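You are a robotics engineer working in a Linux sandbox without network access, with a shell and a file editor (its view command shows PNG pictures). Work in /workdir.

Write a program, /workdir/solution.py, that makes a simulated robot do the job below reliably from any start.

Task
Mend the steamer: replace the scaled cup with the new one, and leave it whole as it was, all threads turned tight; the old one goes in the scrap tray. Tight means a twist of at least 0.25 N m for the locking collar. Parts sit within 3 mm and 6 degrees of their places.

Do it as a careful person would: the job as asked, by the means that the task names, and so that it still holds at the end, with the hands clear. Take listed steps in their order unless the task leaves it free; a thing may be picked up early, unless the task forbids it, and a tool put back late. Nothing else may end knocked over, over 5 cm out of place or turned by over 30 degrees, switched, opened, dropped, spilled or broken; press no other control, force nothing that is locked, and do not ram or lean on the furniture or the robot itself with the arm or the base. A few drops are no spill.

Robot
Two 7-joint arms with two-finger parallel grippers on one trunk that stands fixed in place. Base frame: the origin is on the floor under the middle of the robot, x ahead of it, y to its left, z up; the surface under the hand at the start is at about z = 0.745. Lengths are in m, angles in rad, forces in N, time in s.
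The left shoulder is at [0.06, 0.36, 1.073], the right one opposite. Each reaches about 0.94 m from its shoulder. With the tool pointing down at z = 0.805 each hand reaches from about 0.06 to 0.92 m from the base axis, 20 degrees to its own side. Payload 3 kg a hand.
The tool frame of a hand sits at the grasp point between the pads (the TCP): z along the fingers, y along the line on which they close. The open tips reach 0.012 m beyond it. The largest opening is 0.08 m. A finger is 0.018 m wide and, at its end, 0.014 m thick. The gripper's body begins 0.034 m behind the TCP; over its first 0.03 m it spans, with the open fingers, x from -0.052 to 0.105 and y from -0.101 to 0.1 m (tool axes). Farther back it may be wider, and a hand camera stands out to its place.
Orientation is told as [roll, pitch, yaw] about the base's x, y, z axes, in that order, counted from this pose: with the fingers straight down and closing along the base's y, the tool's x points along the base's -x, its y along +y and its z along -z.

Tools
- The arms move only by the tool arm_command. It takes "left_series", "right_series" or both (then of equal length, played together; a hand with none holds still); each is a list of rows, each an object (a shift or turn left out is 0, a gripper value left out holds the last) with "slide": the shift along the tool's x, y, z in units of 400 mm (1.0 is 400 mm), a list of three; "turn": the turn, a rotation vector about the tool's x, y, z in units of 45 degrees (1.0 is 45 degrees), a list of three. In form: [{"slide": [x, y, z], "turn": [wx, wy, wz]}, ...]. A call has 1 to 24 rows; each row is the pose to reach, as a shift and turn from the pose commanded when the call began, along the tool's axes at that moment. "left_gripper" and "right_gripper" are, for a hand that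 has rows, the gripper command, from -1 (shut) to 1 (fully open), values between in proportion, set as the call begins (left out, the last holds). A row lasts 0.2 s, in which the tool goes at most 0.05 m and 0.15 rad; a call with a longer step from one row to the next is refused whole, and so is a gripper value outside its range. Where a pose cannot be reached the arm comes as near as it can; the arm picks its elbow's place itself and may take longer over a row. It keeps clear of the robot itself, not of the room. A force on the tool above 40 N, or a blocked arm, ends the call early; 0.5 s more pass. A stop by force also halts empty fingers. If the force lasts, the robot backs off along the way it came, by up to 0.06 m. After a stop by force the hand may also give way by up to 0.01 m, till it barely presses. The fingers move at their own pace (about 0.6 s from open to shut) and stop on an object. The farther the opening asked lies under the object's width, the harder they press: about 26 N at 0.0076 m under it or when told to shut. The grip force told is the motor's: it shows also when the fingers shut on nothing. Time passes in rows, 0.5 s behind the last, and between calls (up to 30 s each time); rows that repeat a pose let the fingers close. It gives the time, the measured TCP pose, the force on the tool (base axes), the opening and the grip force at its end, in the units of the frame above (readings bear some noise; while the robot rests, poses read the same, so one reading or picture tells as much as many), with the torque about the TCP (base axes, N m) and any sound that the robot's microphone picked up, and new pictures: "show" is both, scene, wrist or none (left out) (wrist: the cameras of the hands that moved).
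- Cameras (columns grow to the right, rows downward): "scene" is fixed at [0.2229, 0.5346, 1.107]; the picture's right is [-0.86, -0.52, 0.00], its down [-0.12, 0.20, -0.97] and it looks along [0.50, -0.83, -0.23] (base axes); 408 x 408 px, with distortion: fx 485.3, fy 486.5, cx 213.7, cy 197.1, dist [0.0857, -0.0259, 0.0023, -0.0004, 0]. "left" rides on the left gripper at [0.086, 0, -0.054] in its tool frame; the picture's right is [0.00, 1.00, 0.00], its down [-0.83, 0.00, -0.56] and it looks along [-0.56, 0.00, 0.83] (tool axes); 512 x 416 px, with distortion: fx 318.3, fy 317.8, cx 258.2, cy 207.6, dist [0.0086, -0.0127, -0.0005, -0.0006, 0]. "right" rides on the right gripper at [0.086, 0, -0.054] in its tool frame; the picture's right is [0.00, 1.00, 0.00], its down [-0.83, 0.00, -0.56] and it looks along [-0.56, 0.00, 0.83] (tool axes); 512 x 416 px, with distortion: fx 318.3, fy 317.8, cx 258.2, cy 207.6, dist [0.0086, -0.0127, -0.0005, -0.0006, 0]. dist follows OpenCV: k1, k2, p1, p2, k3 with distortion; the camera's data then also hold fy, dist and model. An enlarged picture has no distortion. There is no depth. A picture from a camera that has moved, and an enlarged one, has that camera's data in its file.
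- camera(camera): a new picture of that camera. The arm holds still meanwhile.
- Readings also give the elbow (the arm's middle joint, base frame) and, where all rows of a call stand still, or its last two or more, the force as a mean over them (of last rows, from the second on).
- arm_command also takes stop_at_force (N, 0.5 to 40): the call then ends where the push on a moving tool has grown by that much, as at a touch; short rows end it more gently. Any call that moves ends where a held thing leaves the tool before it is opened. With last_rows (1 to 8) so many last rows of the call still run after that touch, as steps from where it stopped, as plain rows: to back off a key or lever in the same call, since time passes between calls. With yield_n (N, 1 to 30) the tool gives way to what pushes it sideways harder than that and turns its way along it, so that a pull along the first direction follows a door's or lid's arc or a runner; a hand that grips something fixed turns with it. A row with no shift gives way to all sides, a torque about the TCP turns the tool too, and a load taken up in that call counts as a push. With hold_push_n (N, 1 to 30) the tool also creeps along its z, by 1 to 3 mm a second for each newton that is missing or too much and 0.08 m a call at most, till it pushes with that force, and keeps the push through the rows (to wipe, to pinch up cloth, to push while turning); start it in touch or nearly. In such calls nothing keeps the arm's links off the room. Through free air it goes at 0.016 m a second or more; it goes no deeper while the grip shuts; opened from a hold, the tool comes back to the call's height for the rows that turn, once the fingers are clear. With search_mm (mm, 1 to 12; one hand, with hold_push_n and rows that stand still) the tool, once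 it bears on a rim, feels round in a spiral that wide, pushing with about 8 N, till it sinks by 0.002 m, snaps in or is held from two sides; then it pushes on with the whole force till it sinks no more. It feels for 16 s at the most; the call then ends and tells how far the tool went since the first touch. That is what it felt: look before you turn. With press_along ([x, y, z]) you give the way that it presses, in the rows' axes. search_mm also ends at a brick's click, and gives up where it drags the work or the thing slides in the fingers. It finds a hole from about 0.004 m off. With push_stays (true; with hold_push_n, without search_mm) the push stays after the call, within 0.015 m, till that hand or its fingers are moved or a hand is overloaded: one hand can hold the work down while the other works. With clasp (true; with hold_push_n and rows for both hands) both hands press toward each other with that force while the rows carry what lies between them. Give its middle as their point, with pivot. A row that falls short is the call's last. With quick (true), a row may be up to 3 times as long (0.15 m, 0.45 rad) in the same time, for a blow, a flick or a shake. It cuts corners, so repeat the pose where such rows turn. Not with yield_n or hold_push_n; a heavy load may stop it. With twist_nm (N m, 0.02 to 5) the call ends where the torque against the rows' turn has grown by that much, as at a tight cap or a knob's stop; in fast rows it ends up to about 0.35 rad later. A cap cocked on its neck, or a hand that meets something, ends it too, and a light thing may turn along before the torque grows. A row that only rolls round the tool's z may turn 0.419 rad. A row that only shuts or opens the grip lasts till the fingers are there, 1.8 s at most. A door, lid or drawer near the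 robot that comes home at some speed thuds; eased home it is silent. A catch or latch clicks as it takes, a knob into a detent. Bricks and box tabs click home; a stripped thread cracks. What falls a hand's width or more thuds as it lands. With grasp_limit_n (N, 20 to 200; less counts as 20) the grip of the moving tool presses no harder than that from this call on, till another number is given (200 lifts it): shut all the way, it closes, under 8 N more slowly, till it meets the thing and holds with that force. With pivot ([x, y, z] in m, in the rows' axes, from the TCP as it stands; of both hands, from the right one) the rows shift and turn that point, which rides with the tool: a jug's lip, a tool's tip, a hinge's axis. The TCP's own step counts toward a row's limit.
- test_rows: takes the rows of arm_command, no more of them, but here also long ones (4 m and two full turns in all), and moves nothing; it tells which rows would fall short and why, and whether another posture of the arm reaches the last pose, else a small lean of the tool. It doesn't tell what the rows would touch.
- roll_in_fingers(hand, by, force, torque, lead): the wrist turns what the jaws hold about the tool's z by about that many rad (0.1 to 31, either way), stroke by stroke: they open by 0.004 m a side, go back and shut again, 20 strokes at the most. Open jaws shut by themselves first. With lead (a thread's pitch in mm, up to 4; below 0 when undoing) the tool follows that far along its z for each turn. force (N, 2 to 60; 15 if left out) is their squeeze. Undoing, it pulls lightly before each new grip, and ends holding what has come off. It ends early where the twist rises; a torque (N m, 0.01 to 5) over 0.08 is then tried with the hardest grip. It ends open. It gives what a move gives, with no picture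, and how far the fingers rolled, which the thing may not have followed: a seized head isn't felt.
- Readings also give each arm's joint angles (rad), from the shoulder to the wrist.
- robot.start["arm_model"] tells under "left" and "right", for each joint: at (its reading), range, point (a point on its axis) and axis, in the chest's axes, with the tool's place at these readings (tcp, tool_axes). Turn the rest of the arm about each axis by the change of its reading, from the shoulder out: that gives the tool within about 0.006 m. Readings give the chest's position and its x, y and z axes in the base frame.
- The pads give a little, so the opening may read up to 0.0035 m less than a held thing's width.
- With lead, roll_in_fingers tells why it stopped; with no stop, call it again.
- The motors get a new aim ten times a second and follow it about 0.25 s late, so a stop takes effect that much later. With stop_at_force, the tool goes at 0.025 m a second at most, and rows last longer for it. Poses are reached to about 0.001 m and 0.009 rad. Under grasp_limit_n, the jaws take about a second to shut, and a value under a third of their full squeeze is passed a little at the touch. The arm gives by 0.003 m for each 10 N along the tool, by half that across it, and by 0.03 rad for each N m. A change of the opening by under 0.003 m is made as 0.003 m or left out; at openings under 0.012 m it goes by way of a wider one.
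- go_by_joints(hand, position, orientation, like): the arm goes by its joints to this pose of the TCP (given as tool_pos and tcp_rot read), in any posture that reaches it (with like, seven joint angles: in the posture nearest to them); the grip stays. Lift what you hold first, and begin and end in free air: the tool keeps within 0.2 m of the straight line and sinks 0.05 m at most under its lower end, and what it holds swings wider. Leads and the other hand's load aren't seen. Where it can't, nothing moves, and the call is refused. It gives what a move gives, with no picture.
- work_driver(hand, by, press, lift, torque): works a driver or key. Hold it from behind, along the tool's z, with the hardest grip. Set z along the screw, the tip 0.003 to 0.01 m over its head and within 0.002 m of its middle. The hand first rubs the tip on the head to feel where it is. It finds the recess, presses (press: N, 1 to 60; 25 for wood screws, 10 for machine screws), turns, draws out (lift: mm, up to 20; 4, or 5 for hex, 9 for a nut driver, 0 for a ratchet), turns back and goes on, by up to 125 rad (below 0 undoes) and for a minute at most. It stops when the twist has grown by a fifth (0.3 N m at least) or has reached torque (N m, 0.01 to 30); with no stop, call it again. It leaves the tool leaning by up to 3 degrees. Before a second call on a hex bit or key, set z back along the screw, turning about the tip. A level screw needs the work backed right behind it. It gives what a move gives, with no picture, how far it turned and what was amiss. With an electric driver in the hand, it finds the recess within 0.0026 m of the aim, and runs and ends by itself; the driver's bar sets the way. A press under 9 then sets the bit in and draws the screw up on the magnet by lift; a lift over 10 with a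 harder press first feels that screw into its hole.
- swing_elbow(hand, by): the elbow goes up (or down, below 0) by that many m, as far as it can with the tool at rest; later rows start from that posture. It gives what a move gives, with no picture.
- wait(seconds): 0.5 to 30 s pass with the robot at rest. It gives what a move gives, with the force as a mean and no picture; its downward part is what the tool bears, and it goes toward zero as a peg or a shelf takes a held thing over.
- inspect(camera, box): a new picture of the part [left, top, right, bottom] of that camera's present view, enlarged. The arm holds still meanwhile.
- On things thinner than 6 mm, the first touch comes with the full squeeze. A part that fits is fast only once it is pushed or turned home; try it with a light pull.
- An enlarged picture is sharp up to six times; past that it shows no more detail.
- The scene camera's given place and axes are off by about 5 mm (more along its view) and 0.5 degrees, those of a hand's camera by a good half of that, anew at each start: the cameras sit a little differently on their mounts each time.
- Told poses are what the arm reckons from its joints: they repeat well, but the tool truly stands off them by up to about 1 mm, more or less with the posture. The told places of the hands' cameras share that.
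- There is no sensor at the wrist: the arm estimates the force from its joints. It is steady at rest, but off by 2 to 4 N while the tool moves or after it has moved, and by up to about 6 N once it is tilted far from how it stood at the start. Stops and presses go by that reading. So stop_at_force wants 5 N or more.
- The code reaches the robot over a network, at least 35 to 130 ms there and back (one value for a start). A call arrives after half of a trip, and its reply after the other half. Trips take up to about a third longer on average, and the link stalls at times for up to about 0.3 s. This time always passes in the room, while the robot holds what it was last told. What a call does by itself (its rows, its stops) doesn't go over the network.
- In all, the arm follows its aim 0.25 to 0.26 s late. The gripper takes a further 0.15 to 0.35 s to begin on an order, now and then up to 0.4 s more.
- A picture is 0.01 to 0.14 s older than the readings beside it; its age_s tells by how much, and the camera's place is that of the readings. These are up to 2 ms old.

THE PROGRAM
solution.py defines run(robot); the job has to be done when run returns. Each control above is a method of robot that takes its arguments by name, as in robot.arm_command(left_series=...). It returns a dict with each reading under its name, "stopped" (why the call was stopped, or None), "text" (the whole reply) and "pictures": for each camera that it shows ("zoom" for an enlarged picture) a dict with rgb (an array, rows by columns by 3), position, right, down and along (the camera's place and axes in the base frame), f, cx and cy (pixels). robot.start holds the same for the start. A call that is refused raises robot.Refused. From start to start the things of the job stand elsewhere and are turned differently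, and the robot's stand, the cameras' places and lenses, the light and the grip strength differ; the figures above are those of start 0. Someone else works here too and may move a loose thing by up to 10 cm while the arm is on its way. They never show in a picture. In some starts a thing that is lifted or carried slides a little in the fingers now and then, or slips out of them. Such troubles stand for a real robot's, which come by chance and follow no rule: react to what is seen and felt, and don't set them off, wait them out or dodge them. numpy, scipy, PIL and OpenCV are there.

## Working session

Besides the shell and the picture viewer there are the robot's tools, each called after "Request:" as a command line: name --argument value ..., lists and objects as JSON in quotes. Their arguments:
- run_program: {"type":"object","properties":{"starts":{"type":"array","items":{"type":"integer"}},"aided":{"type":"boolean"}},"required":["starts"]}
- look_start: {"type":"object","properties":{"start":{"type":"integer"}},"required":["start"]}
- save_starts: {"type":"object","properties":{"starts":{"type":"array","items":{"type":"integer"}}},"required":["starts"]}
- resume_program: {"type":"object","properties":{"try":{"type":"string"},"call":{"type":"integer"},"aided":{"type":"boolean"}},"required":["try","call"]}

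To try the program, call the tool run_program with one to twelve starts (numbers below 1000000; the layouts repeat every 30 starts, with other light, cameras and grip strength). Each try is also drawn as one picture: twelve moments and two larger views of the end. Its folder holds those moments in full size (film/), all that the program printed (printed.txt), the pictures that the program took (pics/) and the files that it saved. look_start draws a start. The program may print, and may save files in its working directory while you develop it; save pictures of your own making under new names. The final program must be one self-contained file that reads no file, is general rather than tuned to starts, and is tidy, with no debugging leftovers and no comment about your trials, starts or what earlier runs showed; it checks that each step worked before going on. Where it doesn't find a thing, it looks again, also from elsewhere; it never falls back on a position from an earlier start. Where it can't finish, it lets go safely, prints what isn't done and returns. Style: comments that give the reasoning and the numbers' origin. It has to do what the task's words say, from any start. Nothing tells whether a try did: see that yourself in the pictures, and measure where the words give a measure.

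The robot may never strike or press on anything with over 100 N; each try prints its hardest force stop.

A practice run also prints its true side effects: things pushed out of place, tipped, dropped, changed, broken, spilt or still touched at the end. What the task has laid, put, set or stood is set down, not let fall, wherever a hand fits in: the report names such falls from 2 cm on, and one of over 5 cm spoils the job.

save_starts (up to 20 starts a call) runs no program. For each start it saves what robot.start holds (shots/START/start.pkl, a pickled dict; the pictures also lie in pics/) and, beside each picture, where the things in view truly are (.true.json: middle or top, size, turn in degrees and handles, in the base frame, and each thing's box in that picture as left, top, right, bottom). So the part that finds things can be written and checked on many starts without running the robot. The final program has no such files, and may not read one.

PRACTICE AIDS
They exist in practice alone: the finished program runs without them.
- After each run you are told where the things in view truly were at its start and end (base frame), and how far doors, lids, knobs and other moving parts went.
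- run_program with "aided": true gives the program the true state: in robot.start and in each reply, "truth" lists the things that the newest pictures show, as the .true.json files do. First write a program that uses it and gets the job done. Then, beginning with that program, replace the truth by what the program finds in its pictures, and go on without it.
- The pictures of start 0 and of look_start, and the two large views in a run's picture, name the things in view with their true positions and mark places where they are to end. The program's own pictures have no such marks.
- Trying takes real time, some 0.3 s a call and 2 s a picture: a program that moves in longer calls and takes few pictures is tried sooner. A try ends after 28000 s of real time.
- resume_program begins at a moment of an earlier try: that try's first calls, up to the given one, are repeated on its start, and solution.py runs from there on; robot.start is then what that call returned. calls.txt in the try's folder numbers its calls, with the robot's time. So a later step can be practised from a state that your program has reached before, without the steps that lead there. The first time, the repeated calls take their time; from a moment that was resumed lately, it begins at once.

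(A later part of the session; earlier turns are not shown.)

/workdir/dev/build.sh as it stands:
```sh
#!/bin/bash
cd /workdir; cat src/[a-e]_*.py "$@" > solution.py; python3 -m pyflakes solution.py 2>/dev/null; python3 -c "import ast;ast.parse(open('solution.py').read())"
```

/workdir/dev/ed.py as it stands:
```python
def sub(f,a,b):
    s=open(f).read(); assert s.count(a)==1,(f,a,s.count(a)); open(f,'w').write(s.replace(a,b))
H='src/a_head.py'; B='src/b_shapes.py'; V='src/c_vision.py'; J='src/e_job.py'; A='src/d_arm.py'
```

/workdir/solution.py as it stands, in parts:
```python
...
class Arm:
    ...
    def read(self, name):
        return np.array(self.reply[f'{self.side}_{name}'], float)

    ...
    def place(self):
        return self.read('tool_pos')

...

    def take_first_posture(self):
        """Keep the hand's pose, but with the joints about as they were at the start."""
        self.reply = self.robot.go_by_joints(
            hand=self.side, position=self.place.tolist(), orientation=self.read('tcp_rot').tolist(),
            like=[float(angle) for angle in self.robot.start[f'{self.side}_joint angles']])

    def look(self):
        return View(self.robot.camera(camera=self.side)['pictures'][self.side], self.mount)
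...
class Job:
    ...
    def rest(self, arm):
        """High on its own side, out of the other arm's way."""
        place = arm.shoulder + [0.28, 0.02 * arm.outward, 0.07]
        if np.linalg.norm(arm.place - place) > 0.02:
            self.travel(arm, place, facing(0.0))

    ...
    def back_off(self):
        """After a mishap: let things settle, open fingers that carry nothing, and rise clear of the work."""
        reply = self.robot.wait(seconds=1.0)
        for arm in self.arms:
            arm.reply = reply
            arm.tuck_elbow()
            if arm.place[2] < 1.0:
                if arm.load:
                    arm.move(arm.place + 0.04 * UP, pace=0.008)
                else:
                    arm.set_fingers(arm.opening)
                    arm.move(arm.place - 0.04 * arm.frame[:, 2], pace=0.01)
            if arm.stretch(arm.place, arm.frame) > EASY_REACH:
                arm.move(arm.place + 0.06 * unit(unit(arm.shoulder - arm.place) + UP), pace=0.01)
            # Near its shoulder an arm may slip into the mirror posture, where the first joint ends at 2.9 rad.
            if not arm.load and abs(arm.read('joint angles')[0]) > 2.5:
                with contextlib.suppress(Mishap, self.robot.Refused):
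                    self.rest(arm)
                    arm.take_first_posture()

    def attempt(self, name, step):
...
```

```bash
cd /workdir && grep -E "^#(6[7-9]|7[0-5]) " runs/081_start156/trace.txt | cut -c1-175; grep -c snap runs/081_start156/trace.txt; python3 - <<'E'
import sys; sys.path.insert(0,'dev')
from ed import *
sub(A,'''    def take_first_posture(self):
        """Keep the hand's pose, but with the joints about as they were at the start."""
        self.reply = self.robot.go_by_joints(
            hand=self.side, position=self.place.tolist(), orientation=self.read('tcp_rot').tolist(),
            like=[float(angle) for angle in self.robot.start[f'{self.side}_joint angles']])

''','')
sub(J,'''            # Near its shoulder an arm may slip into the mirror posture, where the first joint ends at 2.9 rad.
            if not arm.load and abs(arm.read('joint angles')[0]) > 2.5:
                with contextlib.suppress(Mishap, self.robot.Refused):
                    self.rest(arm)
                    arm.take_first_posture()
''','''            # Near its shoulder an arm may slip into the mirror posture, where the first joint ends at
            # 2.9 rad. Drawn back to its resting place, it comes out of that.
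            if not arm.load and abs(arm.read('joint angles')[0]) > 2.5:
                with contextlib.suppress(Mishap):
                    self.rest(arm)
''')
E
dev/build.sh; rm -rf dev/src_v13; cp -r src dev/src_v13; diff -r dev/src_v12 src; awk 'length>120' solution.py; grep -n -i -E "trace|pickle|open\(|truth|debug|_RESUME" solution.py
```

```text
#67 625.3 l go<travel<look_at [0.7904 0.1245 1.0134] [-0.05 -0.02 -0.28] F [0 -0 -0] Tz -0.13 w 0.0297 el 0.37 q[2.9 -1.3 -1.6 1.0 -1.3 1.7 0.4] left hand out of reach, approa
#68 626.9 l back_off<attempt<run [0.7910 0.1250 1.0134] [-0.05 -0.02 -0.28] F [0 1 -1] Tz -0.08 w 0.0297 el 0.37 q[2.9 -1.3 -1.6 1.0 -1.3 1.7 0.4] 
#69 627.9 l tuck_elbow<back_off<attempt [0.7910 0.1255 1.0135] [-0.05 -0.02 -0.28] F [1 1 -1] Tz -0.14 w 0.0297 el 0.37 q[2.9 -1.3 -1.6 1.0 -1.3 1.6 0.4] left hand out of reac
#70 628.9 l tuck_elbow<travel<rest [0.7911 0.1255 1.0134] [-0.05 -0.02 -0.28] F [1 1 -1] Tz -0.13 w 0.0297 el 0.37 q[2.9 -1.3 -1.6 1.0 -1.3 1.6 0.4] left hand out of reach, ap
#71 632.1 l go<travel<rest [0.3407 0.3795 1.1434] [-0.00 -0.00 0.00] F [2 1 0] Tz -0.03 w 0.0297 el 0.67 q[1.3 -1.5 -0.7 2.6 -0.8 1.9 0.9] 
#72 634.2 l tuck_elbow<travel<rest [0.3402 0.3794 1.1429] [-0.00 0.00 -0.00] F [-0 2 1] Tz 0.08 w 0.0297 el 0.42 q[0.2 -0.9 -0.2 2.6 -0.2 1.4 0.1] left hand out of reach, appr
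#73 635.6 l take_first_posture<back_off<attempt [0.3405 0.3798 1.1431] [-0.00 0.00 -0.00] F [1 2 1] Tz -0.03 w 0.0297 el 0.33 q[-0.1 -0.9 0.0 2.6 0.0 1.4 -0.1] 
#74 639.0 l go<travel<look_at [0.7892 0.1155 1.0091] [0.00 0.00 -0.32] F [1 1 1] Tz 0.06 w 0.0297 el 0.29 q[0.2 0.8 0.3 1.0 -0.2 1.3 0.1] 
#75 pic left look_at<close_look<see_steamer lid=[0.814 0.107 0.872]y-88 collar=[0.814 0.107 0.866]y-7 hood=[0.814 0.107 0.936]y-87 sca=[0.727 -0.163 0.785]y-107 base=[0.814 0.
1
diff -r dev/src_v12/b_shapes.py src/b_shapes.py
162c162,164
<         self.lost = False               # not seen since its fall
---
>         self.lost = False               # sought or fallen, and not seen since
>         self.glimpsed = False           # seen only from afar, so it may be somewhere else altogether
>         self.doubtful = False           # it has once not been where a single picture put it
diff -r dev/src_v12/e_job.py src/e_job.py
200c200
<                 reachable = 0.38 < apart(middle, arm.shoulder) < 0.92 and self.in_bounds(middle) > shape.radius
---
>                 reachable = 0.32 < apart(middle, arm.shoulder) < 0.92 and self.in_bounds(middle) > shape.radius
238,239c238,239
<     def second_look(self, arm, part, guess):
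<         """The pose of a fallen part, if it is within 20 mm of the guess; or None.
---
>     def second_look(self, arm, part, tilts, guess):
>         """The pose of a fallen or doubtful part, if it is within 20 mm of the guess; or None.
241,242c241,242
<         In one picture a cup's foot may pass for its mouth, and among so many attitudes one may fit
<         the tray's corner, or a part that leans on the board's edge; but not from two sides at once.
---
>         In one picture the board may pass for the table and a cup's foot for its mouth, and among many
>         attitudes one may fit the tray's corner; but not from two sides at once.
248,252c248,253
<         flat, pose = likeliest(views, part.body, self.resting_at(part.shape, guess, part.tilts), blockers, LIKELY)
<         askew, leaning = find_askew(views, part.shape, np.r_[middle[:2], BOARD - 0.004], ASKEW, blockers)
<         usual = min(abs(leaning.tilt - tilt) for tilt in part.tilts) < 0.03  # a wrong fit would not end just so
<         if askew > max(LIKELY if usual else BEYOND_DOUBT, flat + 0.05) and vacant(part.shape, leaning, blockers):
<             return leaning
---
>         flat, pose = likeliest(views, part.body, self.resting_at(part.shape, guess, tilts), blockers, LIKELY)
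>         if part.fallen:  # it may lean on the board's edge
>             askew, leaning = find_askew(views, part.shape, np.r_[middle[:2], BOARD - 0.004], ASKEW, blockers)
>             usual = min(abs(leaning.tilt - tilt) for tilt in tilts) < 0.03  # a wrong fit would not end just so
>             if askew > max(LIKELY if usual else BEYOND_DOUBT, flat + 0.05) and vacant(part.shape, leaning, blockers):
>                 return leaning
276,277c277,278
<             if part.fallen:
<                 pose = self.second_look(arm, part, pose or guess)
---
>             if part.fallen or (part.doubtful and pose):
>                 pose = self.second_look(arm, part, tilts, pose or guess)
281c282
<             if not part.fallen:  # the next search begins on the steamer's other side, which may take the other arm
---
>             if part.glimpsed:  # the next search begins on the steamer's other side, which may take the other arm
283c284,287
<                 part.pose, part.lost = Pose(self.base.foot + [-0.05, 0.2 * side, 0]), True
---
>                 part.pose = Pose(self.base.foot + [-0.05, 0.2 * side, 0])
>             if part.lost or not part.glimpsed:  # it stands nowhere, so it may have been knocked over
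>                 part.fallen = True
>             part.lost = True
286c290
<         part.pose, part.lost = pose, False
---
>         part.pose, part.lost, part.glimpsed = pose, False, False
344c348,349
<                 self.new_cup.pose, self.tray, self.spots = cup, trays[-1], bare_spots(views)
---
>                 self.new_cup.pose, self.new_cup.glimpsed = cup, True
>                 self.tray, self.spots = trays[-1], bare_spots(views)
399a405,406
>         if part is self.hood:  # the hand slants, so it takes that much to bring the lower finger 10 mm over the rim
>             return place - 0.062 * frame[:, 2]
402,403c409
<         return place + (points[abs(points[:, 0]) < 0.025, 2].min() - 0.027) * frame[:, 2] if part is not self.hood \
<             else place - 0.046 * frame[:, 2]
---
>         return place + (points[abs(points[:, 0]) < 0.025, 2].min() - 0.027) * frame[:, 2]
407d412
<         self.travel(arm, self.before(part, place, frame), frame)
409a415
>         self.travel(arm, self.before(part, place, frame), frame)
413c419,420
<             raise Mishap(f'the {part.name} is no longer where it was')
---
>             part.doubtful = True
>             raise Mishap(f'the {part.name} is not where it was seen')
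821a829,833
>             # Near its shoulder an arm may slip into the mirror posture, where the first joint ends at
>             # 2.9 rad. Drawn back to its resting place, it comes out of that.
>             if not arm.load and abs(arm.read('joint angles')[0]) > 2.5:
>                 with contextlib.suppress(Mishap):
>                     self.rest(arm)
```

Request:
run_program --starts '[212,213,214,215,216,217,218,219,220,221,222,223]' --aided false

```text
start 212: the program ran to its end; ended at 425 s after 287 calls; force stops 0; side effects: none; picture: runs/082_start212/film.png
truly, at the start (base frame, m): new cup middle [0.689, 0.251, 0.781], turned 165.0 degrees; vent lid middle [0.76, 0.11, 0.872], turned -90.0 degrees; locking collar middle [0.76, 0.11, 0.866], turned -90.0 degrees; face hood middle [0.76, 0.11, 0.935], turned -90.0 degrees; scrap top [0.675, -0.165, 0.758], turned -90.0 degrees; scrap tray middle [0.675, -0.165, 0.765], turned -90.0 degrees
truly, at the end (base frame, m): vent lid middle [0.764, 0.108, 0.872], turned -91.0 degrees; locking collar middle [0.764, 0.107, 0.866], turned -7.0 degrees; face hood middle [0.764, 0.107, 0.935], turned -87.0 degrees; scaled cup middle [0.676, -0.162, 0.785], turned -110.0 degrees; scrap top [0.676, -0.165, 0.758], turned -90.0 degrees
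The steamer is mended, and the scaled cup is in the tray.

start 213: the program ran to its end; ended at 425 s after 281 calls; force stops 0; side effects: none; picture: runs/082_start213/film.png
truly, at the start (base frame, m): new cup middle [0.714, 0.036, 0.781], turned 124.0 degrees; vent lid middle [0.66, -0.09, 0.872], turned -90.0 degrees; locking collar middle [0.66, -0.09, 0.866], turned -90.0 degrees; face hood middle [0.66, -0.09, 0.935], turned -90.0 degrees; scrap top [0.575, -0.365, 0.758], turned -90.0 degrees; scrap tray middle [0.575, -0.365, 0.765], turned -90.0 degrees
truly, at the end (base frame, m): new cup middle [0.661, -0.088, 0.826], turned 65.0 degrees; vent lid middle [0.662, -0.088, 0.872], turned -91.0 degrees; locking collar middle [0.662, -0.088, 0.866], turned -98.0 degrees; face hood middle [0.662, -0.088, 0.935], turned -87.0 degrees; scaled cup middle [0.575, -0.363, 0.785], turned -113.0 degrees; scrap top [0.576, -0.365, 0.758], turned -90.0 degrees
The steamer is mended, and the scaled cup is in the tray.

start 214: the program ran to its end; ended at 1022 s after 537 calls; force stops 0; side effects: none; picture: runs/082_start214/film.png
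truly, at the start (base frame, m): new cup middle [0.702, 0.187, 0.781], turned -81.0 degrees; vent lid middle [0.71, -0.04, 0.872], turned -90.0 degrees; locking collar middle [0.71, -0.04, 0.866], turned -90.0 degrees; face hood middle [0.71, -0.04, 0.935], turned -90.0 degrees; scrap top [0.625, -0.315, 0.758], turned -90.0 degrees; scrap tray middle [0.625, -0.315, 0.765], turned -90.0 degrees
truly, at the end (base frame, m): new cup middle [0.713, -0.037, 0.826], turned 37.0 degrees; vent lid middle [0.712, -0.038, 0.872], turned -92.0 degrees; locking collar middle [0.713, -0.038, 0.866], turned -96.0 degrees; face hood middle [0.713, -0.038, 0.935], turned -85.0 degrees; scaled cup middle [0.624, -0.313, 0.785], turned -108.0 degrees; scrap top [0.626, -0.315, 0.758], turned -90.0 degrees
scrap the scaled cup: the scaled cup slipped out of the fingers
scrap the scaled cup: the scaled cup is not to be found
scrap the scaled cup: the scaled cup is not where it was seen
put on the new cup: the new cup slipped out of the fingers
put on the face hood: the face hood has slid so far that it has to be taken anew
put on the face hood: the face hood has slid so far that it has to be taken anew
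The steamer is mended, and the scaled cup is in the tray.

start 215: the program ran to its end; ended at 463 s after 291 calls; force stops 0; side effects: none; picture: runs/082_start215/film.png
truly, at the start (base frame, m): new cup middle [0.695, 0.196, 0.781], turned -55.0 degrees; vent lid middle [0.71, -0.04, 0.872], turned -90.0 degrees; locking collar middle [0.71, -0.04, 0.866], turned -90.0 degrees; face hood middle [0.71, -0.04, 0.935], turned -90.0 degrees; scrap top [0.625, -0.315, 0.758], turned -90.0 degrees
truly, at the end (base frame, m): new cup middle [0.713, -0.037, 0.826], turned -74.0 degrees; vent lid middle [0.714, -0.038, 0.872], turned -93.0 degrees; locking collar middle [0.714, -0.037, 0.866], turned -100.0 degrees; face hood middle [0.714, -0.037, 0.935], turned -85.0 degrees; scaled cup middle [0.626, -0.311, 0.785], turned -110.0 degrees; scrap top [0.626, -0.314, 0.758], turned -90.0 degrees
The steamer is mended, and the scaled cup is in the tray.

start 216: the program ran to its end; ended at 419 s after 285 calls; force stops 0; side effects: none; picture: runs/082_start216/film.png
truly, at the start (base frame, m): new cup middle [0.85, 0.25, 0.781], turned -178.0 degrees; vent lid middle [0.81, 0.11, 0.872], turned -90.0 degrees; locking collar middle [0.81, 0.11, 0.866], turned -90.0 degrees; face hood middle [0.81, 0.11, 0.935], turned -90.0 degrees; scrap top [0.725, -0.165, 0.758], turned -90.0 degrees; scrap tray middle [0.725, -0.165, 0.765], turned -90.0 degrees
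truly, at the end (base frame, m): vent lid middle [0.816, 0.104, 0.872], turned -89.0 degrees; locking collar middle [0.816, 0.105, 0.866], turned -6.0 degrees; face hood middle [0.816, 0.105, 0.935], turned -87.0 degrees; scaled cup middle [0.728, -0.163, 0.785], turned -106.0 degrees; scrap top [0.726, -0.165, 0.758], turned -90.0 degrees
The steamer is mended, and the scaled cup is in the tray.

start 217: the program ran to its end; ended at 459 s after 301 calls; force stops 0; side effects: none; picture: runs/082_start217/film.png
truly, at the start (base frame, m): new cup middle [0.676, 0.255, 0.781], turned 97.0 degrees; vent lid middle [0.76, 0.11, 0.872], turned -90.0 degrees; locking collar middle [0.76, 0.11, 0.866], turned -90.0 degrees; face hood middle [0.76, 0.11, 0.935], turned -90.0 degrees; scrap top [0.675, -0.165, 0.758], turned -90.0 degrees; scrap tray middle [0.675, -0.165, 0.765], turned -90.0 degrees
truly, at the end (base frame, m): vent lid middle [0.764, 0.108, 0.872], turned -84.0 degrees; locking collar middle [0.764, 0.109, 0.866], turned -1.0 degrees; face hood middle [0.764, 0.109, 0.935], turned -87.0 degrees; scaled cup middle [0.674, -0.161, 0.785], turned -110.0 degrees; scrap top [0.676, -0.165, 0.758], turned -90.0 degrees
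put on the face hood: the face hood is not where it was seen
The steamer is mended, and the scaled cup is in the tray.

start 218: the program ran to its end; ended at 448 s after 301 calls; force stops 0; side effects: none; picture: runs/082_start218/film.png
truly, at the start (base frame, m): new cup middle [0.596, 0.345, 0.781], turned 152.0 degrees; locking collar middle [0.66, 0.11, 0.866], turned -90.0 degrees; face hood middle [0.66, 0.11, 0.935], turned -90.0 degrees; scrap top [0.575, -0.165, 0.758], turned -90.0 degrees; scrap tray middle [0.575, -0.165, 0.765], turned -90.0 degrees; leaflet middle [0.905, -0.07, 0.878], turned -91.0 degrees
truly, at the end (base frame, m): locking collar middle [0.662, 0.109, 0.866], turned -10.0 degrees; face hood middle [0.662, 0.109, 0.935], turned -91.0 degrees; scaled cup middle [0.575, -0.162, 0.785], turned -180.0 degrees; scrap top [0.576, -0.165, 0.758], turned -90.0 degrees
scrap the scaled cup: the scaled cup slipped out of the fingers
The steamer is mended, and the scaled cup is in the tray.

start 219: the program ran to its end; ended at 458 s after 305 calls; force stops 0; side effects: none; picture: runs/082_start219/film.png
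truly, at the start (base frame, m): new cup middle [0.714, 0.179, 0.781], turned 0.0 degrees; vent lid middle [0.71, 0.01, 0.872], turned -90.0 degrees; locking collar middle [0.71, 0.01, 0.866], turned -90.0 degrees; face hood middle [0.71, 0.01, 0.935], turned -90.0 degrees; scrap top [0.625, -0.265, 0.758], turned -90.0 degrees; scrap tray middle [0.625, -0.265, 0.765], turned -90.0 degrees
truly, at the end (base frame, m): vent lid middle [0.715, 0.007, 0.872], turned -93.0 degrees; locking collar middle [0.714, 0.007, 0.866], turned -9.0 degrees; face hood middle [0.714, 0.007, 0.935], turned -93.0 degrees; scaled cup middle [0.627, -0.262, 0.785], turned -110.0 degrees; scrap top [0.626, -0.266, 0.758], turned -90.0 degrees
The steamer is mended, and the scaled cup is in the tray.

start 220: the program ran to its end; ended at 408 s after 264 calls; force stops 0; side effects: none; picture: runs/082_start220/film.png
truly, at the start (base frame, m): new cup middle [0.673, 0.229, 0.781], turned 90.0 degrees; vent lid middle [0.71, 0.11, 0.872], turned -90.0 degrees; locking collar middle [0.71, 0.11, 0.866], turned -90.0 degrees; face hood middle [0.71, 0.11, 0.935], turned -90.0 degrees; scrap top [0.625, -0.165, 0.758], turned -90.0 degrees; steamer base middle [0.71, 0.11, 0.796], turned -90.0 degrees; scrap tray middle [0.625, -0.165, 0.765], turned -90.0 degrees
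truly, at the end (base frame, m): vent lid middle [0.713, 0.108, 0.872], turned -91.0 degrees; locking collar middle [0.713, 0.109, 0.866], turned -8.0 degrees; face hood middle [0.713, 0.109, 0.935], turned -89.0 degrees; scaled cup middle [0.625, -0.161, 0.785], turned -111.0 degrees; scrap top [0.626, -0.165, 0.758], turned -90.0 degrees
The steamer is mended, and the scaled cup is in the tray.

start 221: the program ran to its end; ended at 459 s after 295 calls; force stops 0; side effects: none; picture: runs/082_start221/film.png
truly, at the start (base frame, m): new cup middle [0.745, 0.211, 0.781], turned 142.0 degrees; vent lid middle [0.71, 0.06, 0.872], turned -90.0 degrees; locking collar middle [0.71, 0.06, 0.866], turned -90.0 degrees; face hood middle [0.71, 0.06, 0.935], turned -90.0 degrees; scrap top [0.625, -0.215, 0.758], turned -90.0 degrees; scrap tray middle [0.625, -0.215, 0.765], turned -90.0 degrees; steamer base middle [0.71, 0.06, 0.796], turned -90.0 degrees
truly, at the end (base frame, m): vent lid middle [0.713, 0.059, 0.872], turned -92.0 degrees; locking collar middle [0.713, 0.059, 0.866], turned -4.0 degrees; face hood middle [0.713, 0.059, 0.935], turned -92.0 degrees; scaled cup middle [0.627, -0.213, 0.785], turned -108.0 degrees; scrap top [0.626, -0.215, 0.758], turned -90.0 degrees
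The steamer is mended, and the scaled cup is in the tray.

start 222: the program ran to its end; ended at 461 s after 307 calls; force stops 0; side effects: none; picture: runs/082_start222/film.png
truly, at the start (base frame, m): new cup middle [0.635, 0.272, 0.781], turned -37.0 degrees; locking collar middle [0.66, 0.01, 0.866], turned -90.0 degrees; face hood middle [0.66, 0.01, 0.935], turned -90.0 degrees; scrap top [0.575, -0.265, 0.758], turned -90.0 degrees
truly, at the end (base frame, m): vent lid middle [0.664, 0.008, 0.872], turned -92.0 degrees; locking collar middle [0.665, 0.008, 0.866], turned -11.0 degrees; face hood middle [0.665, 0.008, 0.935], turned -92.0 degrees; scaled cup middle [0.577, -0.265, 0.785], turned -111.0 degrees; scrap top [0.576, -0.266, 0.758], turned -90.0 degrees
The steamer is mended, and the scaled cup is in the tray.

start 223: the program ran to its end; ended at 436 s after 289 calls; force stops 0; side effects: none; picture: runs/082_start223/film.png
truly, at the start (base frame, m): new cup middle [0.676, 0.385, 0.781], turned -158.0 degrees; locking collar middle [0.76, 0.11, 0.866], turned -90.0 degrees; face hood middle [0.76, 0.11, 0.935], turned -90.0 degrees; scrap top [0.675, -0.165, 0.758], turned -90.0 degrees; scrap tray middle [0.675, -0.165, 0.765], turned -90.0 degrees
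truly, at the end (base frame, m): locking collar middle [0.764, 0.108, 0.866], turned -7.0 degrees; face hood middle [0.764, 0.108, 0.935], turned -89.0 degrees; scaled cup middle [0.676, -0.162, 0.785], turned -110.0 degrees; scrap top [0.676, -0.165, 0.758], turned -90.0 degrees
The steamer is mended, and the scaled cup is in the tray.
```

```bash
cd /workdir && python3 - <<'E'
import cv2,numpy as np
ims=[]
for n in range(212,224):
    im=cv2.imread(f'runs/082_start{n}/film.png')[600:1000,120:520].copy()
    cv2.putText(im,str(n),(4,390),0,0.7,(0,255,255),2); ims.append(im)
cv2.imwrite('dev/ends.png',np.vstack([np.hstack(ims[i:i+4]) for i in (0,4,8)]))
E
cmp solution.py runs/082_start212/solution.py && echo "solution.py is the tested file"
```

```text
solution.py is the tested file
```

View /workdir/dev/ends.png

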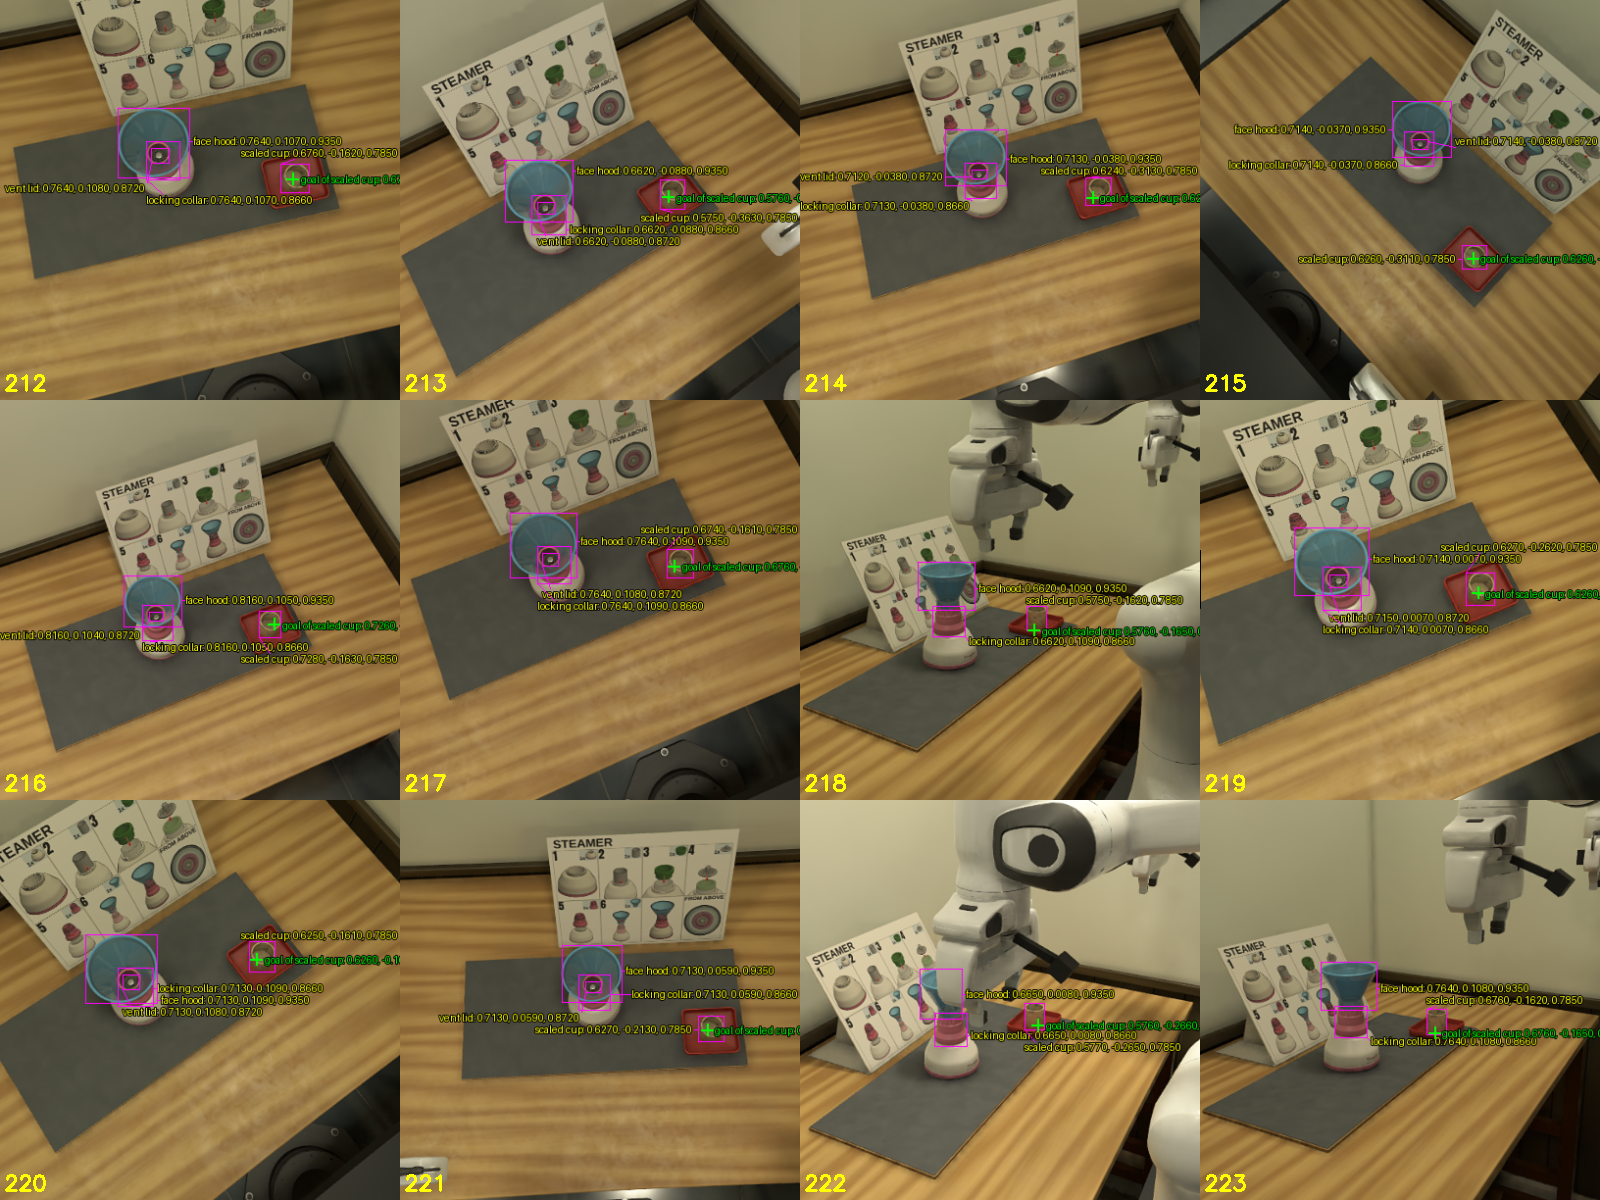

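View /workdir/runs/082_start214/film.png

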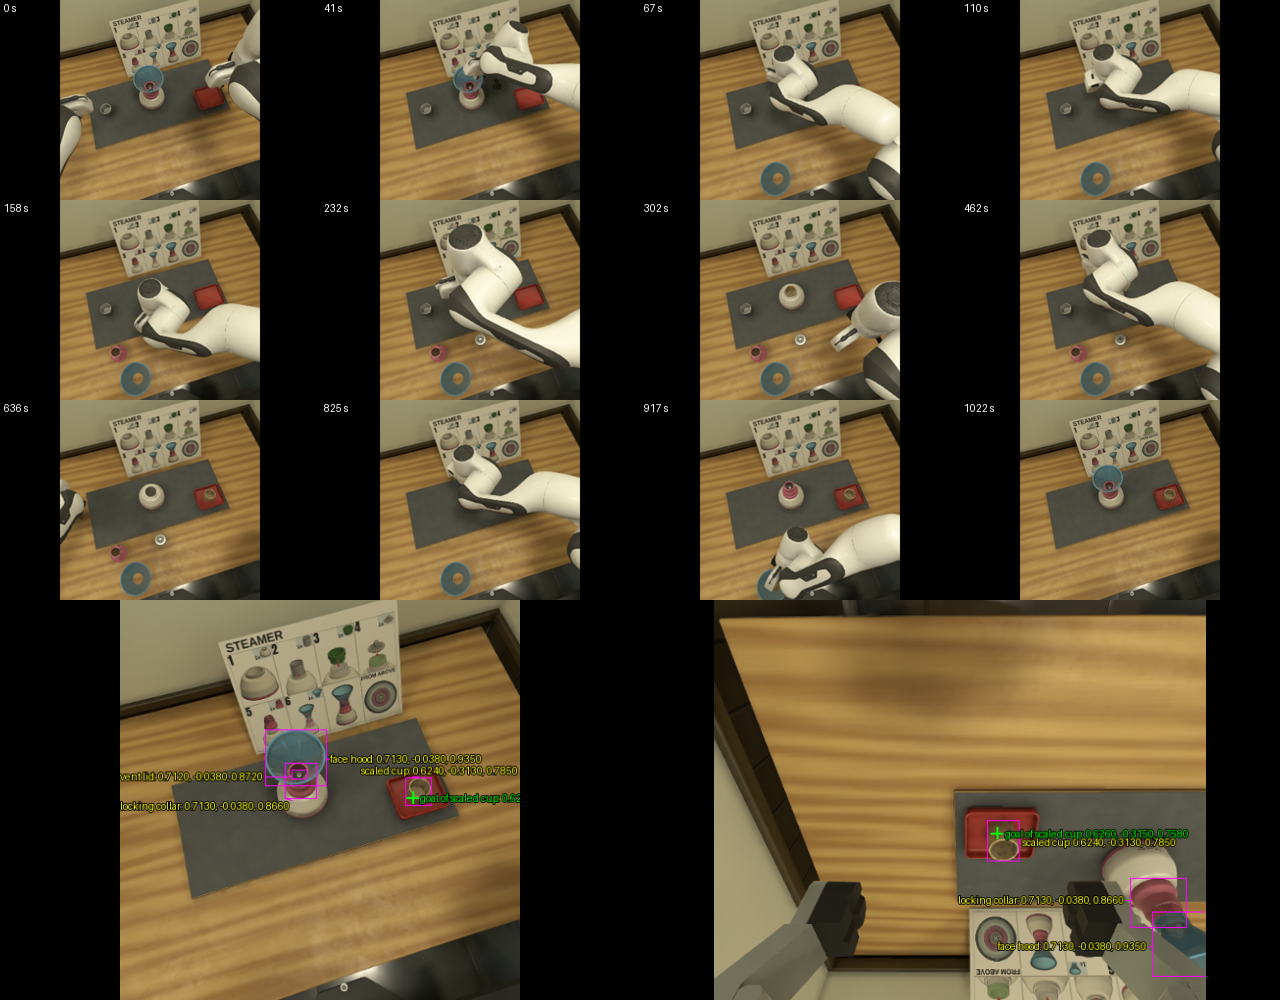

